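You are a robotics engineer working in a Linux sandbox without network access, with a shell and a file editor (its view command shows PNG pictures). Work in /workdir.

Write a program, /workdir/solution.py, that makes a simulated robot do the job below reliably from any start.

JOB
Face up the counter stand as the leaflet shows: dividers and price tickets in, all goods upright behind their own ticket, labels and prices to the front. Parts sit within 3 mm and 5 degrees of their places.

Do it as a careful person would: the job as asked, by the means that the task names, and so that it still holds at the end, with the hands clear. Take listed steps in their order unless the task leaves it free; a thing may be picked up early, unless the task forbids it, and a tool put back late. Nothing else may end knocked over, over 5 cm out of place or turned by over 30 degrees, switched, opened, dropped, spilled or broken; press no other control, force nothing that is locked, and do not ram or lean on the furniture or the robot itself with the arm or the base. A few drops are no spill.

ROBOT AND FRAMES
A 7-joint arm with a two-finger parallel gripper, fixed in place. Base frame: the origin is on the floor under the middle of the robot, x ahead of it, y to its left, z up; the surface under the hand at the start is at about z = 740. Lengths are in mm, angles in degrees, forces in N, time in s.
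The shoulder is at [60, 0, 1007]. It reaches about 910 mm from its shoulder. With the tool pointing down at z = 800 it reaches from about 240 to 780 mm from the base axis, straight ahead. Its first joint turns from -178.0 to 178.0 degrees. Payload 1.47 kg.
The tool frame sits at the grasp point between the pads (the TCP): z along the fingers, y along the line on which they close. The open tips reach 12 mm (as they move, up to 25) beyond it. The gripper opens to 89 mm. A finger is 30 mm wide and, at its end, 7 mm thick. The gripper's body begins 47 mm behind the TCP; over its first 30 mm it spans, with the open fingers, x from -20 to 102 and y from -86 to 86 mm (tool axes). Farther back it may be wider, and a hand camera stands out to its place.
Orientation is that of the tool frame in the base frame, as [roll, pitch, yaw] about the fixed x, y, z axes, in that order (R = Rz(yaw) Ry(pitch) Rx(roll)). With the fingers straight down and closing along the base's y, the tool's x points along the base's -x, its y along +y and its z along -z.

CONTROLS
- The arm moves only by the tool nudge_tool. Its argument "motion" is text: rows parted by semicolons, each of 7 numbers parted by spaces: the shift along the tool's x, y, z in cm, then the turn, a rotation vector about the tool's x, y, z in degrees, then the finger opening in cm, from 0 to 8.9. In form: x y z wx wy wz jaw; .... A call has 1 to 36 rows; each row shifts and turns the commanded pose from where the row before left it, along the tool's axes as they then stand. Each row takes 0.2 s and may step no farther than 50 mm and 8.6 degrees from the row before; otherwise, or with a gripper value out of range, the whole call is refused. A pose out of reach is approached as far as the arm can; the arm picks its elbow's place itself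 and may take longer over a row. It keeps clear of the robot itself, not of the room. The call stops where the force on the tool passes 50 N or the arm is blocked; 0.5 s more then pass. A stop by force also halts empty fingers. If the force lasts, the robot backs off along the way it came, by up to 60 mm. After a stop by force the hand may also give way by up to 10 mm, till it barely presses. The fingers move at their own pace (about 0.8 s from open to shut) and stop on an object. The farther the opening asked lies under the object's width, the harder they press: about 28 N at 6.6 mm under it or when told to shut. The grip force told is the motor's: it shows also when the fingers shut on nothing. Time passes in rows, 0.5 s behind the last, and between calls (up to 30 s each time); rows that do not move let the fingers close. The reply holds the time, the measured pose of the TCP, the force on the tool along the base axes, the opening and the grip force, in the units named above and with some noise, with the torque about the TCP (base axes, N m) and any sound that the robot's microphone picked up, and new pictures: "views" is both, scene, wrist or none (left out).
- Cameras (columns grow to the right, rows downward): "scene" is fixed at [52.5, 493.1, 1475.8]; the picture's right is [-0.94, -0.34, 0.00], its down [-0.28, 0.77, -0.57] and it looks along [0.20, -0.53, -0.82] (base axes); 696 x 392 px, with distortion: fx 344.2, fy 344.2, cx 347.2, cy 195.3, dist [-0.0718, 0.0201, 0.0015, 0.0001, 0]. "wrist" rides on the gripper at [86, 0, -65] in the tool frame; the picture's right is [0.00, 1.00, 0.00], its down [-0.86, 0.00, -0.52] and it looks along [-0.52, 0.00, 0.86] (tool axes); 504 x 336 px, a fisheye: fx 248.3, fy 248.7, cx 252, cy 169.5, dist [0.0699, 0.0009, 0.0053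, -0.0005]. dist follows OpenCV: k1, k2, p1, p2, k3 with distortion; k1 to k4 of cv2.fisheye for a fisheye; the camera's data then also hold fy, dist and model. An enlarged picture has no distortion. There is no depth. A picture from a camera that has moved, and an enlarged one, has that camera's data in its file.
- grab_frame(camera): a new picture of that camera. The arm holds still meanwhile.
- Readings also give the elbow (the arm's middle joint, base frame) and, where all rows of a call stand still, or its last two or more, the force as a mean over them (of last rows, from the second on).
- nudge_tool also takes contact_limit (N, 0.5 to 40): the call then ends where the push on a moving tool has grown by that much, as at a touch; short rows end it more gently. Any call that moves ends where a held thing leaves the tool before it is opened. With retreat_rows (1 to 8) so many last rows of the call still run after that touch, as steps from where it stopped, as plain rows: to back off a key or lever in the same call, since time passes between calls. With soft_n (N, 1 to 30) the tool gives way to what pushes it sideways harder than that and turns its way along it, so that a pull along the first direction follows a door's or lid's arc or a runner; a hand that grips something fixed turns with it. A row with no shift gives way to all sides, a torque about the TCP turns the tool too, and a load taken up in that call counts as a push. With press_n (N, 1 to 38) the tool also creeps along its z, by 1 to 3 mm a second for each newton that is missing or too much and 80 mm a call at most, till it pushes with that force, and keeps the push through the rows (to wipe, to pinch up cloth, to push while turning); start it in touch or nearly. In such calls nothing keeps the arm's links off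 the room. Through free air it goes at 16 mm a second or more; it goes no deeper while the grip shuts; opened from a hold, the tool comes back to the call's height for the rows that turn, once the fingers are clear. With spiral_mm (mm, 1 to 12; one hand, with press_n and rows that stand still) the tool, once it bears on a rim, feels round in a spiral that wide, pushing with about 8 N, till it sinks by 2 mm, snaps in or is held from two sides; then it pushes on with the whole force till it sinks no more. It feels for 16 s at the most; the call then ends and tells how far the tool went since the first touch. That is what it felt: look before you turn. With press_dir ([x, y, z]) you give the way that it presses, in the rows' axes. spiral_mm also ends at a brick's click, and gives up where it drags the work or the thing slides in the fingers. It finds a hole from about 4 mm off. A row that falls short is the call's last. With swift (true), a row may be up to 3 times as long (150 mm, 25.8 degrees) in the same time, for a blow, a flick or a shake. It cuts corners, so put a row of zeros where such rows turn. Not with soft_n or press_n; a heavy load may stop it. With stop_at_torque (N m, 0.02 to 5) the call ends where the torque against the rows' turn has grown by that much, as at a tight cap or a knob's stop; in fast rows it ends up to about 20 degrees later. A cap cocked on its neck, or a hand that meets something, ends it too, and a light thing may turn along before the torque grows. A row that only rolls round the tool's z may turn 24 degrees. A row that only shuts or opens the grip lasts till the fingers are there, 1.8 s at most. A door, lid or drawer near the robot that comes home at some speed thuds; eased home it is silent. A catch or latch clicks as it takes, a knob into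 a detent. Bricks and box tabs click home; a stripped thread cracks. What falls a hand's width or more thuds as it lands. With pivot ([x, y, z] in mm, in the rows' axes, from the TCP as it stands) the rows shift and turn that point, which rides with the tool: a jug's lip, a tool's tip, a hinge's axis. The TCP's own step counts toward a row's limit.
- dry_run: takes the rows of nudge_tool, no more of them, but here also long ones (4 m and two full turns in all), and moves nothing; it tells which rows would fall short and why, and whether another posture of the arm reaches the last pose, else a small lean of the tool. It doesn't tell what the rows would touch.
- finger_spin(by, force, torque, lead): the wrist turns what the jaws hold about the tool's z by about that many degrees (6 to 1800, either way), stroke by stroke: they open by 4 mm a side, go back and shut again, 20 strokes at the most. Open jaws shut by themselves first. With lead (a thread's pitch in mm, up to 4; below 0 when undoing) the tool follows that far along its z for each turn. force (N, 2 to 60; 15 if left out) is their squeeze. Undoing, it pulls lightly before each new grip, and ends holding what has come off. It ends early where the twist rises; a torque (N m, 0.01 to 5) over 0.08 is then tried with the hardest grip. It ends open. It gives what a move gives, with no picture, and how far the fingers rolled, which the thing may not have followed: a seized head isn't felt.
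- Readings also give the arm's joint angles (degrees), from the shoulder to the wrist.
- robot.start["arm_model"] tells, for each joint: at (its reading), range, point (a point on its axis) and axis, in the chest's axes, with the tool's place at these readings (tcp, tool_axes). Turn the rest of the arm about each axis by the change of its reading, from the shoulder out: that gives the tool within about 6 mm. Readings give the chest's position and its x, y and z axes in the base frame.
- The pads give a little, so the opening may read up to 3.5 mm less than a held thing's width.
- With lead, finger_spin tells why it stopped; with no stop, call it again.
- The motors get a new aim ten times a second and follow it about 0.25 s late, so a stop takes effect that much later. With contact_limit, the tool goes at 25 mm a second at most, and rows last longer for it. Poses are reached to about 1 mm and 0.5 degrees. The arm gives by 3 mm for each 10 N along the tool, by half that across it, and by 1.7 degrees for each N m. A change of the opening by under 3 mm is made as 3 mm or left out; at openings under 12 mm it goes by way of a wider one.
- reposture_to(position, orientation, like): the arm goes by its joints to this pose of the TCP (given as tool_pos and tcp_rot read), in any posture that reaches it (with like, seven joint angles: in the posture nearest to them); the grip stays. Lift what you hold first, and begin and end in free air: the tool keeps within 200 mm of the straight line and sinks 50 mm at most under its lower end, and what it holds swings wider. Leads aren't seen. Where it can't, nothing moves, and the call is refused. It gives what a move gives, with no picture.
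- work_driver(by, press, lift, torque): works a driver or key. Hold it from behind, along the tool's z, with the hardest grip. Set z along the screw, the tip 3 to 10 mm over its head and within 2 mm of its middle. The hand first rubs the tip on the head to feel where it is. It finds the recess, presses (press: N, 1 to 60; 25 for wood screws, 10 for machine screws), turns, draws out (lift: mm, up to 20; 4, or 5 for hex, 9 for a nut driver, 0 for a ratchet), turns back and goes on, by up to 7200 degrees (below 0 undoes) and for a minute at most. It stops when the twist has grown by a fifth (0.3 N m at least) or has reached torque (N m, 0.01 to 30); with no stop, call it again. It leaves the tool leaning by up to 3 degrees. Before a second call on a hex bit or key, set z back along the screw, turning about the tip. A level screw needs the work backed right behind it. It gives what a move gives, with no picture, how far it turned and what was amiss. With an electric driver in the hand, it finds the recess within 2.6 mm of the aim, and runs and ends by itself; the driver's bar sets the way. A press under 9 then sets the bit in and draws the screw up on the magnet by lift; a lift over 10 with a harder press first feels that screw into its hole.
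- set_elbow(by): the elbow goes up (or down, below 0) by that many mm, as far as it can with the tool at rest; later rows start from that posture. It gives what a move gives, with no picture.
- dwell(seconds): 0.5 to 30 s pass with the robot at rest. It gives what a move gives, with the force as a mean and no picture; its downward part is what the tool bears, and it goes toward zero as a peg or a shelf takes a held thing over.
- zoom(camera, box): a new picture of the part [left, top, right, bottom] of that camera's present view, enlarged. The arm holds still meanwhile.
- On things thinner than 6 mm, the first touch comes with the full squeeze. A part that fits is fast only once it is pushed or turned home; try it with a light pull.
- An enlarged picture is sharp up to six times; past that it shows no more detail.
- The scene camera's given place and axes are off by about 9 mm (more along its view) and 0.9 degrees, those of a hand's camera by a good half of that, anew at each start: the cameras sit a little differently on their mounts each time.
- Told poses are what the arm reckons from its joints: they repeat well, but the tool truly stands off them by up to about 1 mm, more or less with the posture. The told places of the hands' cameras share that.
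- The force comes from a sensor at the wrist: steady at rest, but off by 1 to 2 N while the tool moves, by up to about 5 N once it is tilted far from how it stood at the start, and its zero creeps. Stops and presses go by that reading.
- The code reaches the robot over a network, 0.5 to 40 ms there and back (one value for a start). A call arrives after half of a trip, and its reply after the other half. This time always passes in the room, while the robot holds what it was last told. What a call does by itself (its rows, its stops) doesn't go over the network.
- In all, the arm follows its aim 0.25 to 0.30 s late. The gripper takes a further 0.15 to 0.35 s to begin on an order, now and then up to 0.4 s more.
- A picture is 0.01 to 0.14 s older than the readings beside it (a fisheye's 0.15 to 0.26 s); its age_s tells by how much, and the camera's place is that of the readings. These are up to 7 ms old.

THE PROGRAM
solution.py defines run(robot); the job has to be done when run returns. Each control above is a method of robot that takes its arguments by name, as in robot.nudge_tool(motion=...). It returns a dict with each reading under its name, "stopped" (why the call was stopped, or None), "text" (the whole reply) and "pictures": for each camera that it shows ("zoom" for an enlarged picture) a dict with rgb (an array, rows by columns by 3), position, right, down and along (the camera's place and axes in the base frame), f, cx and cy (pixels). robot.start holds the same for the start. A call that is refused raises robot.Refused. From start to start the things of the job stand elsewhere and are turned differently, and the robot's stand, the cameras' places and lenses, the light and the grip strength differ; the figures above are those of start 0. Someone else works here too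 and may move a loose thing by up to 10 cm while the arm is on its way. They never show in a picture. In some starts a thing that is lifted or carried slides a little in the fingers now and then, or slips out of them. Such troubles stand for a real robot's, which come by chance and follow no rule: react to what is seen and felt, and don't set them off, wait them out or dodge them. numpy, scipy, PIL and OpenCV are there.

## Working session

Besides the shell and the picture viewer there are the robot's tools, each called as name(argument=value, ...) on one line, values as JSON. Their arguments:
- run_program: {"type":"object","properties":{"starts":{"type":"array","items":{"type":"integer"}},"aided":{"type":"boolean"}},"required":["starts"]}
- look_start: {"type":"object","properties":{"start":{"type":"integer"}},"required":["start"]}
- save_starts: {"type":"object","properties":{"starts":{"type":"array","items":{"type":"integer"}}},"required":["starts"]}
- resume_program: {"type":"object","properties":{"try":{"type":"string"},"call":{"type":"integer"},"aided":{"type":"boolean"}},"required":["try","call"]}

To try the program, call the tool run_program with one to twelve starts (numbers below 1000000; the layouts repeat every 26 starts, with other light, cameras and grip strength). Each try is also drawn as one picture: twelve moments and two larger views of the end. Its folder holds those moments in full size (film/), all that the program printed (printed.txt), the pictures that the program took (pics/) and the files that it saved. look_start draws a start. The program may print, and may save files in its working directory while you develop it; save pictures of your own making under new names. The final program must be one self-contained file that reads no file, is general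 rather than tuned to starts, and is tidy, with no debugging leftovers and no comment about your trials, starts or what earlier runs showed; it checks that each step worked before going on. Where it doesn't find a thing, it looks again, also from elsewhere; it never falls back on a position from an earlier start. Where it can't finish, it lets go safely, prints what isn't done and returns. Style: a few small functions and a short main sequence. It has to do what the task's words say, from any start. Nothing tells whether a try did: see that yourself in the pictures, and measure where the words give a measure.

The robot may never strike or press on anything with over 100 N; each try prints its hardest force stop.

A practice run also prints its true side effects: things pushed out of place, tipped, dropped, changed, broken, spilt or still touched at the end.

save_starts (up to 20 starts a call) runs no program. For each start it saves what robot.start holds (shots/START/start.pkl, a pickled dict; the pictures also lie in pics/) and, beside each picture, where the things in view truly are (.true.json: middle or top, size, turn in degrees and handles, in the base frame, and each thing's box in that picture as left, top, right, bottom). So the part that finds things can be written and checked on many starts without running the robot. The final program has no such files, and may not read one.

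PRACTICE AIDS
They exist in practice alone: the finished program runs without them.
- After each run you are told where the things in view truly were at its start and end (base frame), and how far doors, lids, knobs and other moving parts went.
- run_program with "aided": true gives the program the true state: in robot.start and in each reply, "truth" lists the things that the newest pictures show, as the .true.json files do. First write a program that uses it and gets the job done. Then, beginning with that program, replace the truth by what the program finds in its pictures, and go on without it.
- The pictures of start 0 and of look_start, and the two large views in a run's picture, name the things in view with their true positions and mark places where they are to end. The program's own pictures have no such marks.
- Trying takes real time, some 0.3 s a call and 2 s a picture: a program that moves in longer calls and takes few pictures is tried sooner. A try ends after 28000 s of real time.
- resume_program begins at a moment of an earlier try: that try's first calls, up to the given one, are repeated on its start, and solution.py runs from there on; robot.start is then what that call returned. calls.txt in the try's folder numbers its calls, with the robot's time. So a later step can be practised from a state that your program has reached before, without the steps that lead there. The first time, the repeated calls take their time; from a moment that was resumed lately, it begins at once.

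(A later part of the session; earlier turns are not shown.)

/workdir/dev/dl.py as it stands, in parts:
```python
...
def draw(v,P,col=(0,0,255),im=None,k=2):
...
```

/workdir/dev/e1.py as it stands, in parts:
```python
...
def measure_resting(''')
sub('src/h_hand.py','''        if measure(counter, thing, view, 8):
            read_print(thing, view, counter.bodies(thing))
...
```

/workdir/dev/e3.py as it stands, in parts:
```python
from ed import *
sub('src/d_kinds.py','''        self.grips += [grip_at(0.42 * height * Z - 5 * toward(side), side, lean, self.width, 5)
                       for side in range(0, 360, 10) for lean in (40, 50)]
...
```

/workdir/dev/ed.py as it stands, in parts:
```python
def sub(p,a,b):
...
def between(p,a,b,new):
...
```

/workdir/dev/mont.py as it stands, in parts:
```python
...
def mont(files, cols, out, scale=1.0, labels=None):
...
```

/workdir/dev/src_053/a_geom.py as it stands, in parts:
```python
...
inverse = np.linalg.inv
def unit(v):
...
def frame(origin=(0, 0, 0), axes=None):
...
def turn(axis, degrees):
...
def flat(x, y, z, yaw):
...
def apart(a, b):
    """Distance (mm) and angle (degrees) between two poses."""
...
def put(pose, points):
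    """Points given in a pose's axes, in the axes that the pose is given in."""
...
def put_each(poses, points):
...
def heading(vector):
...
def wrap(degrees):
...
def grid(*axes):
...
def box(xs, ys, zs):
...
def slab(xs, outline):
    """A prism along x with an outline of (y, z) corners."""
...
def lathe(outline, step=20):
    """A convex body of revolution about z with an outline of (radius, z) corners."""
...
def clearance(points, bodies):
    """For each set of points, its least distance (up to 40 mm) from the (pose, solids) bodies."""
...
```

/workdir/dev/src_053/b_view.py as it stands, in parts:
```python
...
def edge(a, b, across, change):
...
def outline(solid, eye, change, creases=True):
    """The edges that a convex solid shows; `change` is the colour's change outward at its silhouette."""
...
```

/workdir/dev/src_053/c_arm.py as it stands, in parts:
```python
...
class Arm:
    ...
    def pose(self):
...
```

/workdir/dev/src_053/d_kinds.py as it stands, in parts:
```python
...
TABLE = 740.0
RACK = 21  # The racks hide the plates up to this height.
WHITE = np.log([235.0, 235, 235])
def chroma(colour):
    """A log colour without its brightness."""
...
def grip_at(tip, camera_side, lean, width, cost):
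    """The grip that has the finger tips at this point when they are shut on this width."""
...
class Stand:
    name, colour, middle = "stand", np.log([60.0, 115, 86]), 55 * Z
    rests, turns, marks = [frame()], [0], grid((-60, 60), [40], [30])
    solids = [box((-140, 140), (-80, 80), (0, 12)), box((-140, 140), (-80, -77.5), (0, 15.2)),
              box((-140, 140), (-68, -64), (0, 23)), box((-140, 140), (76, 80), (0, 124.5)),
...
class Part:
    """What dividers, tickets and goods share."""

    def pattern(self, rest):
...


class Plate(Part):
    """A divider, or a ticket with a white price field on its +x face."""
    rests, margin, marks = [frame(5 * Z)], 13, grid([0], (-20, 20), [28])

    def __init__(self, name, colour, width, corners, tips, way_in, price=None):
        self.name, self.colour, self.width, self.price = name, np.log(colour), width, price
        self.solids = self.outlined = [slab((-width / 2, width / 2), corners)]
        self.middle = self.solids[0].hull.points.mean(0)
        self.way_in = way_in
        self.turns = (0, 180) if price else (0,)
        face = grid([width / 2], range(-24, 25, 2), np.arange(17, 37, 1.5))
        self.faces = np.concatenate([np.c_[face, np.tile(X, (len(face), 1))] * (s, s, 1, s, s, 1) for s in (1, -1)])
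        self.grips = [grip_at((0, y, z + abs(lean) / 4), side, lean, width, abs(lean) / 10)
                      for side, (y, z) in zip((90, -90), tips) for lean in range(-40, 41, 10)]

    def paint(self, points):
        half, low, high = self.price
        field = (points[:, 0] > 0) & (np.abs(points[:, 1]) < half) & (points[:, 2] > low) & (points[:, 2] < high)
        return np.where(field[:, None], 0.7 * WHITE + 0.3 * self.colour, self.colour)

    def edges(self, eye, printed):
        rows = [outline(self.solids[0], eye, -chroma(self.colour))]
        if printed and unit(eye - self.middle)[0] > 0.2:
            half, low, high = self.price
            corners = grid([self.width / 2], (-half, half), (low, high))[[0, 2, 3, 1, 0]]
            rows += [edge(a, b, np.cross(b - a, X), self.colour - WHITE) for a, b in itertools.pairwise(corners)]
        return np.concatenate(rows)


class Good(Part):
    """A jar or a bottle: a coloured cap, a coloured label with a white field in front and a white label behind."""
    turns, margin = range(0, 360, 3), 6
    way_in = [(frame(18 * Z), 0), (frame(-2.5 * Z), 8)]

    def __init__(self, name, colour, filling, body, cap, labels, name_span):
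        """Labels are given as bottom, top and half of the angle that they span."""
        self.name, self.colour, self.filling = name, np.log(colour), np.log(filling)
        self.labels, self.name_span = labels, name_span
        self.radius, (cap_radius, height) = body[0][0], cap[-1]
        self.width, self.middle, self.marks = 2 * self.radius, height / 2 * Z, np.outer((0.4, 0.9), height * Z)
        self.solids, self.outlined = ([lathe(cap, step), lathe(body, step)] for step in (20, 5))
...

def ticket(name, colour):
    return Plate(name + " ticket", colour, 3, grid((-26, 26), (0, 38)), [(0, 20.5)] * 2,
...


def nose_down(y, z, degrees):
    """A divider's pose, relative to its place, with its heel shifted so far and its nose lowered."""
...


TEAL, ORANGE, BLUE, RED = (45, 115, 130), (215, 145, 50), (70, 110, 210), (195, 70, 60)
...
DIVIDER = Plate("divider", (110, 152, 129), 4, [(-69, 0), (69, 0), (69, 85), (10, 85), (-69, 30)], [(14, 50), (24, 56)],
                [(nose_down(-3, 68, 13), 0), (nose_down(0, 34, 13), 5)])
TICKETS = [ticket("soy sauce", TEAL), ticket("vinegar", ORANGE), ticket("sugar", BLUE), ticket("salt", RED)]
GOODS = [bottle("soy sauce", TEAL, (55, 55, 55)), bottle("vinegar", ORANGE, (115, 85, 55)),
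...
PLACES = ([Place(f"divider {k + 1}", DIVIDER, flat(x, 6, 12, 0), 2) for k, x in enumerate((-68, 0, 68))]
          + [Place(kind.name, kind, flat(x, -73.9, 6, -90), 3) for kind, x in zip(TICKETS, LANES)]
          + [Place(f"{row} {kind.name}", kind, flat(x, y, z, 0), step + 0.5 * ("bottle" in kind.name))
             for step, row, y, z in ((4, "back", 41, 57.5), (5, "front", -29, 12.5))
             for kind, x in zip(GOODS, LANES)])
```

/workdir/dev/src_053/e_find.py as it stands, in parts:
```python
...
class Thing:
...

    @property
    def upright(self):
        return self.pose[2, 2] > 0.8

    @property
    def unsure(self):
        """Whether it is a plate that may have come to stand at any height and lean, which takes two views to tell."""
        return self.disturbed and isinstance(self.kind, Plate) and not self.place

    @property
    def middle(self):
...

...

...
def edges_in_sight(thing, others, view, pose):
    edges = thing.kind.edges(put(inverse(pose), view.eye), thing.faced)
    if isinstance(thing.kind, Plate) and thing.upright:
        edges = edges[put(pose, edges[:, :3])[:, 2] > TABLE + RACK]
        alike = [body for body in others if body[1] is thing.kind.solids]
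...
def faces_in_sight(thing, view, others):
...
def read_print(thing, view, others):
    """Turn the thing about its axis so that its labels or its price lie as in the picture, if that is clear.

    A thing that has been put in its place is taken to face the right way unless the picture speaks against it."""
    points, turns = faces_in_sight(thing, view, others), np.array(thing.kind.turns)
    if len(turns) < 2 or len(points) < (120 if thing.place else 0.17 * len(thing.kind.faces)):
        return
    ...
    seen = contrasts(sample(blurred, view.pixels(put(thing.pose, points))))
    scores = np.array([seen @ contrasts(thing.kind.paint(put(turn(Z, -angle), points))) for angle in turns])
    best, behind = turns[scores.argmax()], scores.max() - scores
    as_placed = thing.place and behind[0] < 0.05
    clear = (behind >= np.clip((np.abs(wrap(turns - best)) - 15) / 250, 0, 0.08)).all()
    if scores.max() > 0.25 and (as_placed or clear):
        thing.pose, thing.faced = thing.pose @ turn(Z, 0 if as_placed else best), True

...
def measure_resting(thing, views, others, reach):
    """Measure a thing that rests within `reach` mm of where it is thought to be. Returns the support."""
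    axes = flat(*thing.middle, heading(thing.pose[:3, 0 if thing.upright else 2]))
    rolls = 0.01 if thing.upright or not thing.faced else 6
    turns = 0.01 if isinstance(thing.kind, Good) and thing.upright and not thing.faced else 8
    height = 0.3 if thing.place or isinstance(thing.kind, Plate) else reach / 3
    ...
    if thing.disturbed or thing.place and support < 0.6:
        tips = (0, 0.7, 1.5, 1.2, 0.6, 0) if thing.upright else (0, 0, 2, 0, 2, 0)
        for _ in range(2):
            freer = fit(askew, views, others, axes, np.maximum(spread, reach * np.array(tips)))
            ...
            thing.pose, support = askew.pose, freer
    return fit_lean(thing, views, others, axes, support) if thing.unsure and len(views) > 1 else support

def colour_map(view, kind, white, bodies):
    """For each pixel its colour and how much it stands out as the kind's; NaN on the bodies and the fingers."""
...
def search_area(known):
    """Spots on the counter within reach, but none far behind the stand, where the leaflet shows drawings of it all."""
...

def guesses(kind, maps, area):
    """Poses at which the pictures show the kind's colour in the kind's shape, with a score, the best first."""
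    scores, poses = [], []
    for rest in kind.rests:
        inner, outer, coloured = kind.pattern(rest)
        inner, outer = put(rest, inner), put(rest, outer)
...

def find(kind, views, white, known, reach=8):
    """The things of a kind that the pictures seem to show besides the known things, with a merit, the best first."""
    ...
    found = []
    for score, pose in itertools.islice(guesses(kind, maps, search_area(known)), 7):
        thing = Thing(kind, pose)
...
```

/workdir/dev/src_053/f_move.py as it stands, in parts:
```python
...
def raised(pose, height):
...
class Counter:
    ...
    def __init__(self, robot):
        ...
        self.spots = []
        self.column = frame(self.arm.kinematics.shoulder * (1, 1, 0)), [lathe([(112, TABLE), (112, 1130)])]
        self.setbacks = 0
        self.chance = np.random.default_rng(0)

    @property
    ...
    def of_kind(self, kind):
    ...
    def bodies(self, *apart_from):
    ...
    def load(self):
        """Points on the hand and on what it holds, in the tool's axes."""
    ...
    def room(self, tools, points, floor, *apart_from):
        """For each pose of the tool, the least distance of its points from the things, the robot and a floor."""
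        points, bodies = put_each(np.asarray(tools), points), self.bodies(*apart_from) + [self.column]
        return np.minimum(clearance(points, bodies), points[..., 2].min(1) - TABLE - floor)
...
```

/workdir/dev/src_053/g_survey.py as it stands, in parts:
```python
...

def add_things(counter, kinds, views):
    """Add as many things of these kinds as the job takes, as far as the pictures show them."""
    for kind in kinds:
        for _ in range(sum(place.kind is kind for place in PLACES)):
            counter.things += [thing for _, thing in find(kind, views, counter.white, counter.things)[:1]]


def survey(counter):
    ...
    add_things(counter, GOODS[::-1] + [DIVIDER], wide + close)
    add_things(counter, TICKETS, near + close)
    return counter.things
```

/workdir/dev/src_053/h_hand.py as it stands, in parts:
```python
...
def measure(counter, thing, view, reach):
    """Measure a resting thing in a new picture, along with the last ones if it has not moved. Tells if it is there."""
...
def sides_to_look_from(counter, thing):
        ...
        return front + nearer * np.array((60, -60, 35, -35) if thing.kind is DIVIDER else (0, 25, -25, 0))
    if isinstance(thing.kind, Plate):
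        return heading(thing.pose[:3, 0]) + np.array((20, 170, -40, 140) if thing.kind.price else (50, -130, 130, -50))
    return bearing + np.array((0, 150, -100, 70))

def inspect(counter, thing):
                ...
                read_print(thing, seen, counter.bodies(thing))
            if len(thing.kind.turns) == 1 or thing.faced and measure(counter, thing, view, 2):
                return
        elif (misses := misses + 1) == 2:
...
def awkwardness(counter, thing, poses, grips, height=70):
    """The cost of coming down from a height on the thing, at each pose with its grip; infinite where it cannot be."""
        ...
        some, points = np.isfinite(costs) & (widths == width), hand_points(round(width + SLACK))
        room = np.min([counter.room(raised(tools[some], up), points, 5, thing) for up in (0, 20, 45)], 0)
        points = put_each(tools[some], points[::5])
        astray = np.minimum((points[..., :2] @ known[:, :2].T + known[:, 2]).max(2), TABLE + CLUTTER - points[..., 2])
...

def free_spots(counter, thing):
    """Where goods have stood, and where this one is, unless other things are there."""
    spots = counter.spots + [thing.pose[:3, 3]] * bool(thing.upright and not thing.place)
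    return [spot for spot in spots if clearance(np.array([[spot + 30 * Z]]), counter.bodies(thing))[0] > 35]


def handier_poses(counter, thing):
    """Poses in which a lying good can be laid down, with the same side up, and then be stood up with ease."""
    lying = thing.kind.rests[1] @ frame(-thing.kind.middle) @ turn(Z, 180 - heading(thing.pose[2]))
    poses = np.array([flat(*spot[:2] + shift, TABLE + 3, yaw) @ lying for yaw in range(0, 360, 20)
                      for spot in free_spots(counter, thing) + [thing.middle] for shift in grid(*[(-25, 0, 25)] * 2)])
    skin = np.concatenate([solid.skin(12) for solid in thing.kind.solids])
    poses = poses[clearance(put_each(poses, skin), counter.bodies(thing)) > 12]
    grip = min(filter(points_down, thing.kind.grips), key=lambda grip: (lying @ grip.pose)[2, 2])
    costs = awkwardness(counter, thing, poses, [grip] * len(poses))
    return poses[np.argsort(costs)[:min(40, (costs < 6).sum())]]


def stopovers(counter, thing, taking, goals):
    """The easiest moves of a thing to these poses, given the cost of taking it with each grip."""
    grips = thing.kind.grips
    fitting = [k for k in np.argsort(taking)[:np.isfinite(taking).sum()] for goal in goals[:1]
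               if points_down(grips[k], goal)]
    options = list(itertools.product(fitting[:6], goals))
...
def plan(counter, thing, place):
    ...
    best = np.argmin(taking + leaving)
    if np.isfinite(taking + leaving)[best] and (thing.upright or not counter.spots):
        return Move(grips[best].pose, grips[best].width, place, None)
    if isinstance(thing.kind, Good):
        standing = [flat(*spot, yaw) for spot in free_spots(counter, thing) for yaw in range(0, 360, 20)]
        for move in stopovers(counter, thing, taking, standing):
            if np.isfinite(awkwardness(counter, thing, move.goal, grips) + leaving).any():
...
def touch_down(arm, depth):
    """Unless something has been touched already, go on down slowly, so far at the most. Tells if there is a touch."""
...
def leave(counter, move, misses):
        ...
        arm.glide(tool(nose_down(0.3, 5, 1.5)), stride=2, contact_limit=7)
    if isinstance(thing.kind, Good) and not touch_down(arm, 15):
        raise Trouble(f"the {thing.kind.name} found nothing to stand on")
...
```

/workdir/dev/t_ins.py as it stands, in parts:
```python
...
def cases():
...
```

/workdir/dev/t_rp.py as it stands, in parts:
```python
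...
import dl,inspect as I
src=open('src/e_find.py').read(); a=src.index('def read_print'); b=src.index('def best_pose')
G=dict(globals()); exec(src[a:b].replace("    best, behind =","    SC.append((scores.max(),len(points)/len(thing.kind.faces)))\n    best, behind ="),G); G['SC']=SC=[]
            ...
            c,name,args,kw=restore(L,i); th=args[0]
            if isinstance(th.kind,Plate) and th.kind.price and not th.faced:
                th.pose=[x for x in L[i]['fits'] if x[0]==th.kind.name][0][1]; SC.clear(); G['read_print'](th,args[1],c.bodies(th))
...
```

View /workdir/dev/a.png

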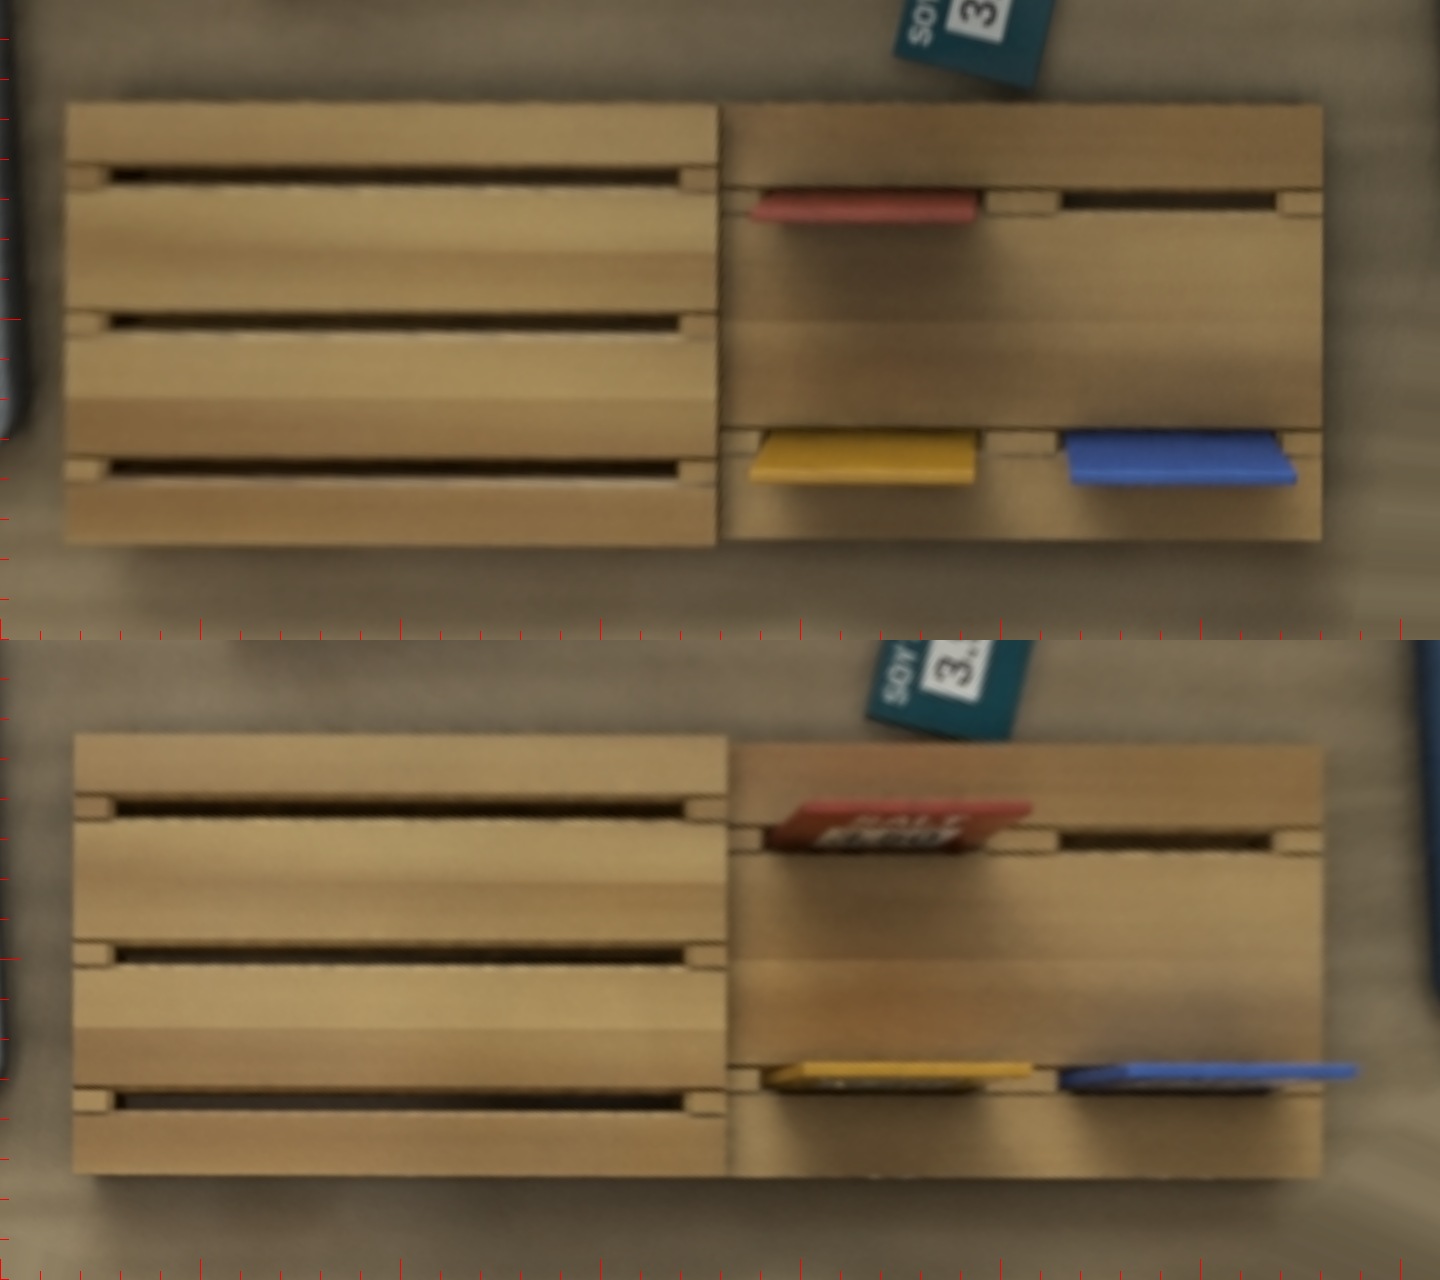

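```bash
cd /workdir/dev; cat > e2.py <<'EOF'
from ed import *
# kinds
between('src/d_kinds.py','class Plate(Part):','class Good(Part):','''class Plate(Part):
    """A divider or a ticket. Its bed is the piece of its rack that is round it."""
    rests, turns, flips, edge_grips = [frame(5 * Z)], [frame()], [], []
    margin, marks = 13, grid([0], (-20, 20), [28])

    def __init__(self, name, colour, width, corners, tips, bed, way_in):
        self.name, self.colour, self.width, self.bed, self.way_in = name, np.log(colour), width, bed, way_in
        self.solids = self.outlined = [slab((-width / 2, width / 2), corners)]
        self.middle = self.solids[0].hull.points.mean(0)
        face = grid([width / 2], range(-24, 25, 2), np.arange(17, 37, 1.5))
        self.faces = np.concatenate([np.c_[face, np.tile(X, (len(face), 1))] * (s, s, 1, s, s, 1) for s in (1, -1)])
        self.grips = [grip_at((0, y, z + abs(lean) / 4), side, lean, width, abs(lean) / 10)
                      for side, (y, z) in zip((90, -90), tips) for lean in range(-40, 41, 10)]

    def edges(self, eye, printed):
        return outline(self.solids[0], eye, -chroma(self.colour))


class Ticket(Plate):
    """A plate with a name and a white price field on its +x face.

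    When it lies flat it is taken by its edges: from straight above, or at a slant that lets it be stood up."""
    rests, turns = [frame(5 * Z), frame(1.5 * Z) @ turn(Y, 90)], [frame(), turn(Z, 180)]
    flips = [frame(38 * Z) @ turn(axis, 180) for axis in (X, Y)]
    field = 15.7, 11.3, 26

    def __init__(self, name, colour, name_span):
        super().__init__(name + " ticket", colour, 3, grid((-26, 26), (0, 38)), [(0, 20.5)] * 2,
                         box((-25, 25), (-38, 38), (-5, 10.5)), [(frame(18 * Z), 0), (frame(-0.5 * Z), 5.5)])
        self.name_span = name_span
        across = frame(self.middle) @ turn(X, 90) @ frame(-self.middle)
        grips = [(frame(), grip_at((9.7, 0, 22.5), 0, 38, 52, 0)), (frame(), grip_at((-2.5, 0, 19), 0, 90, 52, 0)),
                 (across, grip_at((-2.5, 0, 19), 0, 90, 38, 0))]
        self.edge_grips = [grip._replace(pose=turned @ way @ grip.pose)
                           for turned in self.turns + self.flips for way, grip in grips]

    def paint(self, points):
        colours = np.tile(self.colour, (len(points), 1))
        for (half, low, high), colour in ((self.field, WHITE), ((13, 14, 23.5), WHITE - 0.6),
                                          ((self.name_span, 28.7, 35.3), 0.45 * WHITE + 0.55 * self.colour)):
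            colours[((points > (0, -half, low)) & (points < (2, half, high))).all(1)] = colour
        return colours

    def edges(self, eye, printed):
        rows = [super().edges(eye, printed)]
        if printed and unit(eye - self.middle)[0] > 0.2:
            half, low, high = self.field
            corners = grid([self.width / 2], (-half, half), (low, high))[[0, 2, 3, 1, 0]]
            rows += [edge(a, b, np.cross(b - a, X), self.colour - WHITE) for a, b in itertools.pairwise(corners)]
        return np.concatenate(rows)


''')
sub('src/d_kinds.py','    turns, margin = range(0, 360, 3), 6\n','    turns, margin = [turn(Z, angle) for angle in range(0, 360, 3)], 6\n')
sub('src/d_kinds.py','    rests, turns, flips, edge_grips = [frame(5 * Z)], [frame()], [], []\n    margin, marks = 13, grid([0], (-20, 20), [28])\n','    rests, margin, marks = [frame(5 * Z)], 13, grid([0], (-20, 20), [28])\n')
sub('src/d_kinds.py','''    """What dividers, tickets and goods share."""
''','''    """What dividers, tickets and goods share. Turns and flips change only where the print is, not the outline."""
    turns, flips, edge_grips = [frame()], [], []
''')
sub('src/d_kinds.py','    rests, turns, marks = [frame()], [0], grid','    rests, marks = [frame()], grid')
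between('src/d_kinds.py','def ticket(name, colour):','def nose_down','')
sub('src/d_kinds.py','''                [(nose_down(-3, 68, 13), 0), (nose_down(0, 34, 13), 5)])
TICKETS = [ticket("soy sauce", TEAL), ticket("vinegar", ORANGE), ticket("sugar", BLUE), ticket("salt", RED)]''',
'''                box((-18, 18), (-80, 80), (-5, RACK - 5)), [(nose_down(-3, 68, 13), 0), (nose_down(0, 34, 13), 5)])
TICKETS = [Ticket("soy sauce", TEAL, 21), Ticket("vinegar", ORANGE, 21), Ticket("sugar", BLUE, 18.5),
           Ticket("salt", RED, 13)]''')
# find
sub('src/e_find.py','''    @property
    def unsure(self):''','''    @property
    def lying(self):
        return abs(self.pose[2, 2]) <= 0.8

    @property
    def grips(self):
        return self.kind.grips + self.kind.edge_grips * (not self.upright)

    @property
    def unsure(self):''')
sub('src/e_find.py','    if isinstance(thing.kind, Plate) and thing.upright:\n','    if isinstance(thing.kind, Plate) and not thing.lying:\n')
sub('src/e_find.py','''    points, turns = faces_in_sight(thing, view, others), np.array(thing.kind.turns)
''','''    points, turns = faces_in_sight(thing, view, others), thing.kind.turns + thing.kind.flips * thing.unsure
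''')
sub('src/e_find.py','"""Turn the thing about its axis so that','"""Turn the thing so that')
sub('src/e_find.py','put(turn(Z, -angle), points))) for angle in turns])','put(inverse(turned), points))) for turned in turns])')
sub('src/e_find.py','''    clear = (behind >= np.clip((np.abs(wrap(turns - best)) - 15) / 250, 0, 0.08)).all()
''','''    clear = (behind >= np.clip([(apart(best, turned)[1] - 15) / 250 for turned in turns], 0, 0.08)).all()
''')
sub('src/e_find.py','thing.pose @ turn(Z, 0 if as_placed else best), True','thing.pose if as_placed else thing.pose @ best, True')
sub('src/e_find.py','''    axes = flat(*thing.middle, heading(thing.pose[:3, 0 if thing.upright else 2]))
    rolls = 0.01 if thing.upright or not thing.faced else 6
''','''    axes = flat(*thing.middle, heading(thing.pose[:3, 2 if thing.lying else 0]))
    rolls = 6 if thing.lying and thing.faced else 0.01
''')
sub('src/e_find.py','''        tips = (0, 0.7, 1.5, 1.2, 0.6, 0) if thing.upright else (0, 0, 2, 0, 2, 0)
''','''        tips = (0, 0, 2, 0, 2, 0) if thing.lying else (0, 0.7, 1.5, 1.2, 0.6, 0)
''')
sub('src/e_find.py','if thing.unsure and len(views) > 1 else support','if thing.unsure and thing.upright and len(views) > 1 else support')
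sub('src/e_find.py','''def guesses(kind, maps, area):''','''def guesses(kind, rests, maps, area):''')
sub('src/e_find.py','    for rest in kind.rests:\n','    for rest in rests:\n')
sub('src/e_find.py','def find(kind, views, white, known, reach=8):','def find(kind, views, white, known, reach=8, rests=None):')
sub('src/e_find.py','guesses(kind, maps, search_area(known))','guesses(kind, rests or kind.rests, maps, search_area(known))')
# move
sub('src/f_move.py','''        self.column = frame(self.arm.kinematics.shoulder * (1, 1, 0)), [lathe([(112, TABLE), (112, 1130)])]
''','''        self.column = frame(self.arm.kinematics.shoulder * (1, 1, 0)), [lathe([(112, TABLE), (112, 1130)])]
        self.racks = []
        self.platform = []
''')
sub('src/f_move.py','self.bodies(*apart_from) + [self.column]','self.bodies(*apart_from) + self.racks + [self.column]')
sub('src/g_survey.py','''def add_things(counter, kinds, views):
    """Add as many things of these kinds as the job takes, as far as the pictures show them."""
    for kind in kinds:
        for _ in range(sum(place.kind is kind for place in PLACES)):
            counter.things += [thing for _, thing in find(kind, views, counter.white, counter.things)[:1]]
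''','''def add_things(counter, kinds, views, rests=None):
    """Add as many things of these kinds as the job takes, as far as the pictures show them."""
    for kind in kinds:
        for _ in range(sum(place.kind is kind for place in PLACES)):
            found = find(kind, views, counter.white, counter.things, rests=rests)
            counter.things += [thing for _, thing in found[:1]]
''')
sub('src/g_survey.py','''    add_things(counter, TICKETS, near + close)
''','''    add_things(counter, TICKETS, near + close, Plate.rests)
    counter.racks = [(thing.pose, [thing.kind.bed]) for thing in counter.things if isinstance(thing.kind, Plate)]
    counter.platform = [put(thing.pose, (RACK - 5) * Z) for thing in counter.of_kind(DIVIDER)]
''')
# hand
sub('src/h_hand.py','''    if isinstance(thing.kind, Plate):
        return heading(thing.pose[:3, 0]) + np.array((20, 170, -40, 140) if thing.kind.price else (50, -130, 130, -50))
''','''    if isinstance(thing.kind, Plate) and not thing.lying:
        sides = (50, -130, 130, -50) if thing.kind is DIVIDER else (20, 170, -40, 140)
        return heading(thing.pose[:3, 0]) + np.array(sides)
''')
sub('src/h_hand.py','''            if len(thing.kind.turns) == 1 or thing.faced and measure(counter, thing, view, 2):
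''','''            plain = thing.kind is DIVIDER or thing.unsure and thing.lying
            if thing.faced and measure(counter, thing, view, 2) or plain:
''')
sub('src/h_hand.py','''        room = np.min([counter.room(raised(tools[some], up), points, 5, thing) for up in (0, 20, 45)], 0)
''','''        lowest = 9 * any(width == grip.width for grip in thing.kind.edge_grips)
        room = np.min([counter.room(raised(tools[some], up), points, 5, thing) for up in (lowest, 20, 45)], 0)
''')
sub('src/d_kinds.py','    rests, marks = [frame()], grid((-60, 60), [40], [30])','    rests, marks, edge_grips = [frame()], grid((-60, 60), [40], [30]), []')
between('src/h_hand.py','def free_spots','def stopovers','''def free_spots(counter, thing):
    """Where goods have stood, or for a ticket the top of the dividers' rack, unless other things are there."""
    spots = counter.platform[:1] if isinstance(thing.kind, Ticket) else []
    if isinstance(thing.kind, Good):
        spots = counter.spots + [thing.pose[:3, 3]] * bool(thing.upright and not thing.place)
    return [spot for spot in spots if clearance(np.array([[spot + 30 * Z]]), counter.bodies(thing))[0] > 35]


def handier_poses(counter, thing):
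    """Poses in which a thing can be laid down, with the same side up, and then be stood up with ease."""
    same_side_up = min(thing.kind.turns, key=lambda turned: turned[0, :3] @ thing.pose[2, :3])
    lying = thing.kind.rests[1] @ frame(-thing.kind.middle) @ same_side_up
    spots = free_spots(counter, thing) + [np.r_[thing.middle[:2], TABLE + 3]] * isinstance(thing.kind, Good)
    poses = np.array([flat(*spot + shift, yaw) @ lying for yaw in range(0, 360, 20) for spot in spots
                      for shift in grid((-25, 0, 25), (-25, 0, 25), [0])])
    skin = np.concatenate([solid.skin(12) for solid in thing.kind.solids])
    poses = poses[clearance(put_each(poses, skin), counter.bodies(thing)) > 12]
    grip = min(filter(points_down, thing.grips), key=lambda grip: (lying @ grip.pose)[2, 2])
    costs = awkwardness(counter, thing, poses, [grip] * len(poses))
    return poses[np.argsort(costs)[:min(40, (costs < 6).sum())]]


''')
sub('src/h_hand.py','''    grips = thing.kind.grips
    fitting''','''    grips = thing.grips
    fitting''')
sub('src/h_hand.py','''    grips = thing.kind.grips
    taking''','''    grips, spots = thing.grips, free_spots(counter, thing)
    taking''')
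sub('src/h_hand.py','(thing.upright or not counter.spots):','(thing.upright or not spots):')
sub('src/h_hand.py','''    if isinstance(thing.kind, Good):
        standing = [flat(*spot, yaw) for spot in free_spots(counter, thing) for yaw in range(0, 360, 20)]
''','''    if spots or isinstance(thing.kind, Good):
        standing = [flat(*spot, yaw) for spot in spots for yaw in range(0, 360, 20)]
''')
sub('src/h_hand.py','    if isinstance(thing.kind, Good) and not touch_down(arm, 15):','    if (isinstance(thing.kind, Good) or not move.place) and not touch_down(arm, 15):')
sub('src/g_survey.py','[put(thing.pose, (RACK - 5) * Z) for thing in counter.of_kind(DIVIDER)]','[np.mean([put(thing.pose, (RACK - 5) * Z) for thing in counter.of_kind(DIVIDER)],0)]')
EOF
python e2.py; sed -i 's/th.kind.price/isinstance(th.kind,Ticket)/; s/kind.price/isinstance(kind,Ticket)/' t_in2.py t_rp.py; python -m pyflakes <(cat src/*.py) 2>&1 | head; export OMP_NUM_THREADS=1 OPENBLAS_NUM_THREADS=1;  python t_rp.py 51 260 261 264 265 266 267 268 269 270 271; python t_ins.py | grep -v divider
```

```text
python3.13: No module named pyflakes
260 38so:0.00/0.50 39so:0.53/0.50 46soP:0.63/0.50 47vi:0.05/0.50 48vi:0.75/0.50 55viP:0.80/0.50 56su:0.04/0.50 57su:0.67/0.50 64suP:0.72/0.50 65sa:-0.00/0.50 66sa:0.70/0.50 73saP:0.74/0.50
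261 38so:0.05/0.50 39so:0.51/0.50 46soP:0.61/0.50 47vi:-0.00/0.50 48vi:0.75/0.50 57viP:0.78/0.50 58su:0.67/0.50 65suP:0.71/0.50 66sa:0.68/0.50 73saP:0.73/0.50
264 38so:0.03/0.50 39so:0.51/0.50 46soP:0.65/0.50 47vi:0.04/0.50 48vi:0.76/0.50 55viP:0.80/0.50 56su:0.06/0.50 57su:0.67/0.50 64suP:0.74/0.50 65sa:0.68/0.50 72saP:0.75/0.50
265 38so:0.51/0.50 45soP:0.63/0.50 46vi:-0.00/0.50 47vi:0.77/0.50 54viP:0.80/0.50 55su:0.07/0.50 56su:0.69/0.50 63suP:0.73/0.50 64sa:-0.00/0.50 65sa:0.73/0.50 72saP:0.73/0.50
266 38sa:0.72/0.50 45saP:0.74/0.50 46su:0.73/0.50 53suP:0.74/0.50 54vi:0.03/0.50 55vi:0.78/0.50 62viP:0.79/0.50 63so:0.01/0.50 64so:0.60/0.50 71soP:0.59/0.50
267 38sa:0.00/0.50 39sa:0.71/0.50 46saP:0.74/0.50 47su:0.06/0.50 48su:0.67/0.50 55suP:0.73/0.50 56so:0.02/0.50 57so:0.53/0.50 64soP:0.62/0.50 65vi:0.00/0.50 66vi:0.78/0.50 73viP:0.79/0.50
268 38so:-0.00/0.50 39so:0.51/0.50 46soP:0.61/0.50 47vi:0.75/0.50 54viP:0.79/0.50 55su:0.06/0.50 56su:0.67/0.50 65suP:0.74/0.50 66sa:0.68/0.50 73saP:0.46/0.50
269 38sa:-0.00/0.50 39sa:0.71/0.50 46saP:0.73/0.50 47so:0.00/0.50 48so:0.57/0.50 55soP:0.61/0.50 56su:0.04/0.50 57su:0.71/0.50 64suP:0.73/0.50 65vi:0.77/0.50 72viP:0.47/0.50
270 43so:0.03/0.50 44so:0.59/0.50 47so:0.61/0.50 54soP:0.64/0.50 55vi:0.73/0.50 62viP:0.81/0.50 63su:0.06/0.50 64su:0.69/0.50 71suP:0.74/0.50 72sa:0.00/0.50 73sa:0.73/0.50 80saP:0.73/0.50
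271 38so:0.02/0.50 39so:0.15/0.50 52so:0.59/0.50 59soP:0.58/0.50 60vi:0.02/0.50 61vi:0.77/0.50 68viP:0.79/0.50 69su:0.01/0.50 70su:0.66/0.50 77suP:0.72/0.50 78sa:0.72/0.50 87saP:0.71/0.50
260/41 soy sau [383.0, 175.0, 766.0] -89.0 101 0.20 d29 | 0.19 d29 | 0.12 d26 | 0.12 d26 | 0.09 d29 | 0.09 d29
260/52 vinegar [307.0, 102.0, 764.0] -86.0 0 0.28 d2 | 0.28 d2 | 0.24 d3 | 0.24 d3 | 0.22 d84 | 0.22 d84
260/64 sugar t [385.0, 55.0, 757.0] -84.0 90 0.26 d239 | 0.26 d239 | 0.24 d312 | 0.24 d312 | 0.24 d115 | 0.23 d312
260/76 salt ti [420.0, 46.0, 759.0] -87.0 0 0.32 d6 | 0.32 d6 | 0.29 d6 | 0.29 d6 | 0.28 d6 | 0.28 d6
261/40 soy sau [312.0, 286.0, 764.0] -43.0 12 0.08 d175 | 0.07 d175 | 0.07 d176 | 0.07 d176 | 0.07 d216 | 0.06 d217
261/52 vinegar [380.0, 295.0, 741.0] -75.0 90 0.31 d1 | 0.30 d1 | 0.24 d1 | 0.24 d1 | 0.21 d210 | 0.21 d210
261/64 sugar t [298.0, 398.0, 759.0] -53.0 0 0.38 d6 | 0.36 d5 | 0.36 d6 | 0.34 d5 | 0.24 d5 | 0.24 d5
265/41 soy sau [185.0, 443.0, 780.0] 143.0 180 0.31 d18 | 0.30 d18 | 0.23 d17 | 0.19 d16 | 0.19 d16 | 0.15 d20
266/41 soy sau [415.0, 306.0, 764.0] -45.0 0 0.27 d1 | 0.27 d1 | 0.08 d1 | 0.08 d1 | 0.06 d159 | 0.06 d159
266/53 vinegar [360.0, 383.0, 778.0] -36.0 7 0.30 d16 | 0.28 d14 | 0.27 d15 | 0.25 d17 | 0.25 d17 | 0.25 d16
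266/65 sugar t [406.0, 345.0, 775.0] -35.0 0 0.34 d13 | 0.32 d13 | 0.32 d12 | 0.32 d12 | 0.30 d13 | 0.29 d13
266/77 salt ti [525.0, 251.0, 763.0] -44.0 0 0.48 d1 | 0.47 d1 | 0.32 d1 | 0.32 d1 | 0.32 d1 | 0.32 d1
267/41 soy sau [325.0, 294.0, 775.0] -40.0 0 0.31 d13 | 0.31 d13 | 0.13 d11 | 0.13 d11 | 0.10 d13 | 0.10 d13
262 vinegar [353.0, 349.0, 764.0] -45.0 12 0.21 d5 | 0.21 d5 | 0.20 d9 | 0.15 d155 | 0.15 d155 | 0.14 d95
263 soy sau [283.0, 386.0, 741.0] 28.0 90 0.11 d50 | 0.11 d50 | 0.09 d1 | 0.09 d1 | 0.09 d1 | 0.07 d32
```

```bash
cd /workdir/dev; cat > t_in4.py <<'EOF'
from t_ins import *
ims=[];lab=[]
for tag,kind,W,V,t,known,white in cases():
    if tag not in ('263','261/40','260/64'): continue
    alike = [thing.body for thing in known if unit(chroma(thing.kind.colour)) @ unit(chroma(kind.colour)) > 0.9]
    for v in W[:2]:
        m=colour_map(v,kind,white,alike)[...,3]
        ims.append(cv2.resize(draw(v,np.array([t['centre']]),k=1),(400,400))); ims.append(cv2.resize(np.dstack([np.nan_to_num(m,nan=0.3)*255]*3).astype(np.uint8),(400,400))); lab+=[tag,'']
    maps=[(v,colour_map(v,kind,white,alike)) for v in W]
    print(tag,white,[(round(s,2),round(np.linalg.norm(put(p,kind.middle)-t['centre'])),round(p[2,2])) for s,p in itertools.islice(guesses(kind,kind.rests,maps,search_area(known)),7)])
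for s,i in ((271,38),(271,39),(268,73),(269,72)):
    ims.append(cv2.resize(bgr(load(51,s)[i]),(400,400))); lab.append(f'{s}/{i}')
mont(ims,4,'a.png',1,lab)
EOF
python t_in4.py
```

```text
260/64 [-0.05  0.03  0.01] [(np.float64(0.54), 9, 1), (np.float64(0.54), 9, 1), (np.float64(0.54), 177, 0), (np.float64(0.54), 228, 1), (np.float64(0.54), 228, 1), (np.float64(0.53), 178, 0), (np.float64(0.53), 310, 1)]
261/40 [ 0.    0.02 -0.03] [(np.float64(0.39), 318, 1), (np.float64(0.39), 318, 1), (np.float64(0.37), 177, 1), (np.float64(0.37), 177, 1), (np.float64(0.37), 301, 1), (np.float64(0.37), 301, 1), (np.float64(0.34), 216, 1)]
263 [ 0.02  0.02 -0.04] [(np.float64(0.44), 10, 0), (np.float64(0.43), 7, 0), (np.float64(0.43), 9, 0), (np.float64(0.42), 6, 0), (np.float64(0.4), 9, 0), (np.float64(0.4), 11, 0), (np.float64(0.39), 309, 1)]
```

View /workdir/dev/a.png

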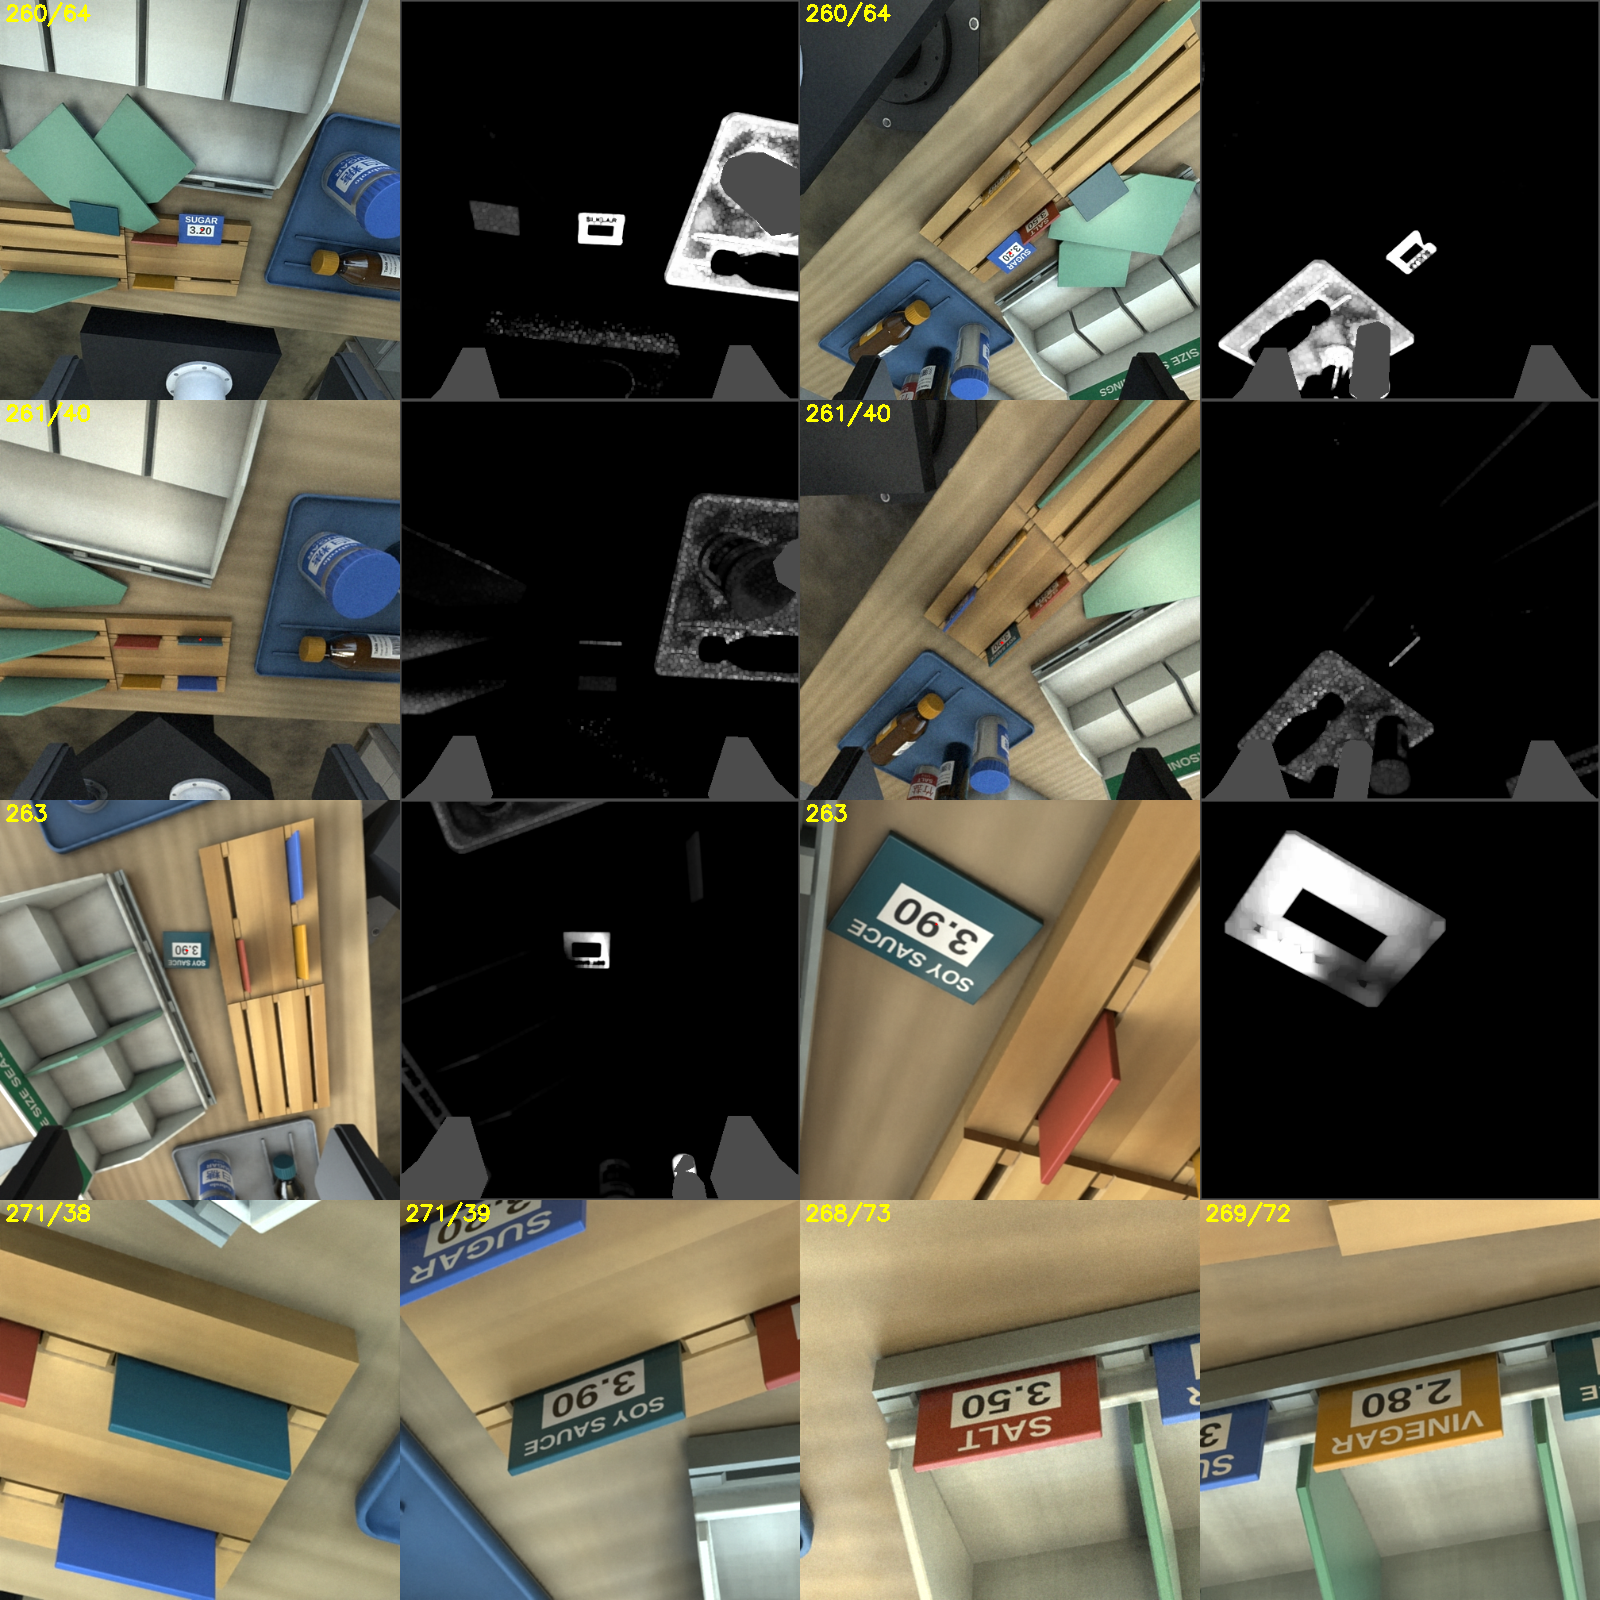

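```bash
cd /workdir/dev; grep " p39 \| p38 \| p40 " ../runs/051_start271/log.txt | cut -c1-150; grep " p73 " ../runs/051_start268/log.txt | cut -c1-150;  grep " p72 " ../runs/051_start269/log.txt | cut -c1-150; grep -A22 " p40 " ../runs/051_start271/log.txt | cut -c1-150 | tail -20
```

```text
   310 #184  p38     measure soy sauce ticket True 0.65  err [-1.  -1.1 -0.3] yaw 179.7 tilt 0.0/0
   317 #190  p39     measure soy sauce ticket True 0.72 0.47  err [-0.9 -0.9 -0.3] yaw 179.9 tilt 0.0/0
   317 #190  p39     measure soy sauce ticket True 0.66 0.43 faced err [-0.9 -0.9 -0.4] yaw -0.1 tilt 0.0/0
   317 #190  p39   PLAN soy sauce ticket direct lean 0 side 90 tipz 21
   329 #198  p40     measure soy sauce ticket True 0.87 0.72 faced err [ 1.  -0.8 -0.7] yaw 1.1 tilt 0.0/0
   333 #200  p40     lower 0.0 off [-0.1 -0.1 -0.3] [ 0.   0.  -0.2] F [0.  0.2 0. ] 
   497 #326  p73     measure salt ticket True 0.75  err [-0.1 -0.5 -1.8] yaw 0.6 tilt 0.5/0
   497 #326  p73     measure salt ticket True 0.79 faced err [-0.8 -0.5  0.2] yaw 0.5 tilt 0.6/0
   497 #326  p73   SITS salt ticket True [-1.  -0.4 -0.1  0.5  0.3  0. ]
   496 #329  p72     measure vinegar ticket True 0.85  err [ 1.  -0.5 -2.2] yaw -0.4 tilt 0.1/0
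   496 #329  p72     measure vinegar ticket True 0.83 faced err [ 0.3 -0.3 -0.1] yaw -0.4 tilt 0.5/0
   496 #329  p72   SITS vinegar ticket True [-1.  -0.1 -0.2  0.3  0.4  0.1]
   348 #210  p43     held 0.56 gap 2.9 slid [ 0.1 -0.6 -0.   0.1  0.7  0.1] err [ 0.3  0.  -1.5] yaw 0.0 tilt 0.2/1
   348 #210  p43     stand 0.80 err [ 0.2 -0.5 -1.1] yaw -0.2 tilt 0.1/0
   356 #212  p43     lower 0.0 off [-0.1  0.4  0.2] [-0.1 -0.4  0.3] F [-0.2  0.2 -0.2] 
   356 #213  p44     held 0.66 gap 2.9 slid [-0.  -0.5 -0.1  0.3  1.1 -0. ] err [ 1.1  0.4 -0.5] yaw 0.6 tilt 0.1/1
   356 #213  p44     stand 0.67 err [ 0.3 -0.8 -1.1] yaw -0.4 tilt 0.1/0
   359 #215  p44     lower 8.3 off [-0.  -0.2 -8.3] [ 0.2  0.2 -0.1] F [ 0.3 -1.1 -0.5] stopped in row 5: the force on the tool changed by as much a
   359 #215  p44   !! leave the soy sauce ticket met something on its way in 
   365 #219  p45     held 0.54 gap 2.9 slid [-0.1 -0.5 -0.   0.2  1.5 -0. ] err [ 0.2  0.9 -1.2] yaw -0.3 tilt 0.6/1
   365 #219  p45     stand 0.93 err [ 0.1 -0.5 -1.1] yaw -0.2 tilt 0.1/0
   373 #221  p45     lower 0.0 off [-0.5  1.  -1.1] [ 0.2 -0.1  0. ] F [-0.3  0.2  0. ] 
   373 #222  p46     held 0.83 gap 2.9 slid [ 0.2 -0.6  0.1  0.3  1.4 -0.1] err [ 0.8  1.3 -1.4] yaw 0.8 tilt 0.3/2
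   373 #222  p46     stand 0.66 err [ 0.6 -0.9 -1.1] yaw -0.4 tilt 0.1/0
   375 #223  p46     lower 8.5 off [ 0.3 -1.3 -8.6] [-0.5 -0.3 -0.2] F [-0.4 -0.5  0. ] stopped in row 6: the force on the tool changed by as much a
   375 #223  p46   !! leave the soy sauce ticket met something on its way in 
   381 #227  p47     held 0.55 gap 2.9 slid [ 0.2 -0.2 -0.   0.4  1.4 -0.2] err [ 1.   1.1 -1.2] yaw 0.9 tilt 0.0/1
   381 #227  p47     stand 0.82 err [ 0.4 -0.7 -1.1] yaw -0.2 tilt 0.1/0
   389 #229  p47     lower 0.0 off [-0.2 -0.6 -0.4] [ 0.  -0.  -0.2] F [-0.5 -0.2 -0.6] 
   389 #230  p48     held 0.73 gap 2.9 slid [ 0.4 -0.4  0.2  0.3  1.3 -0.3] err [ 0.8  0.5 -1.1] yaw 1.0 tilt 0.1/1
   389 #230  p48     stand 0.74 err [ 0.5 -0.9 -1.1] yaw -0.3 tilt 0.1/0
   390 #231  p48     lower 9.2 off [ 0.1 -0.2 -9.2] [-0.  -0.   0.1] F [ 0.4 -0.5 -0.1] stopped in row 5: the force on the tool changed by as much a
```

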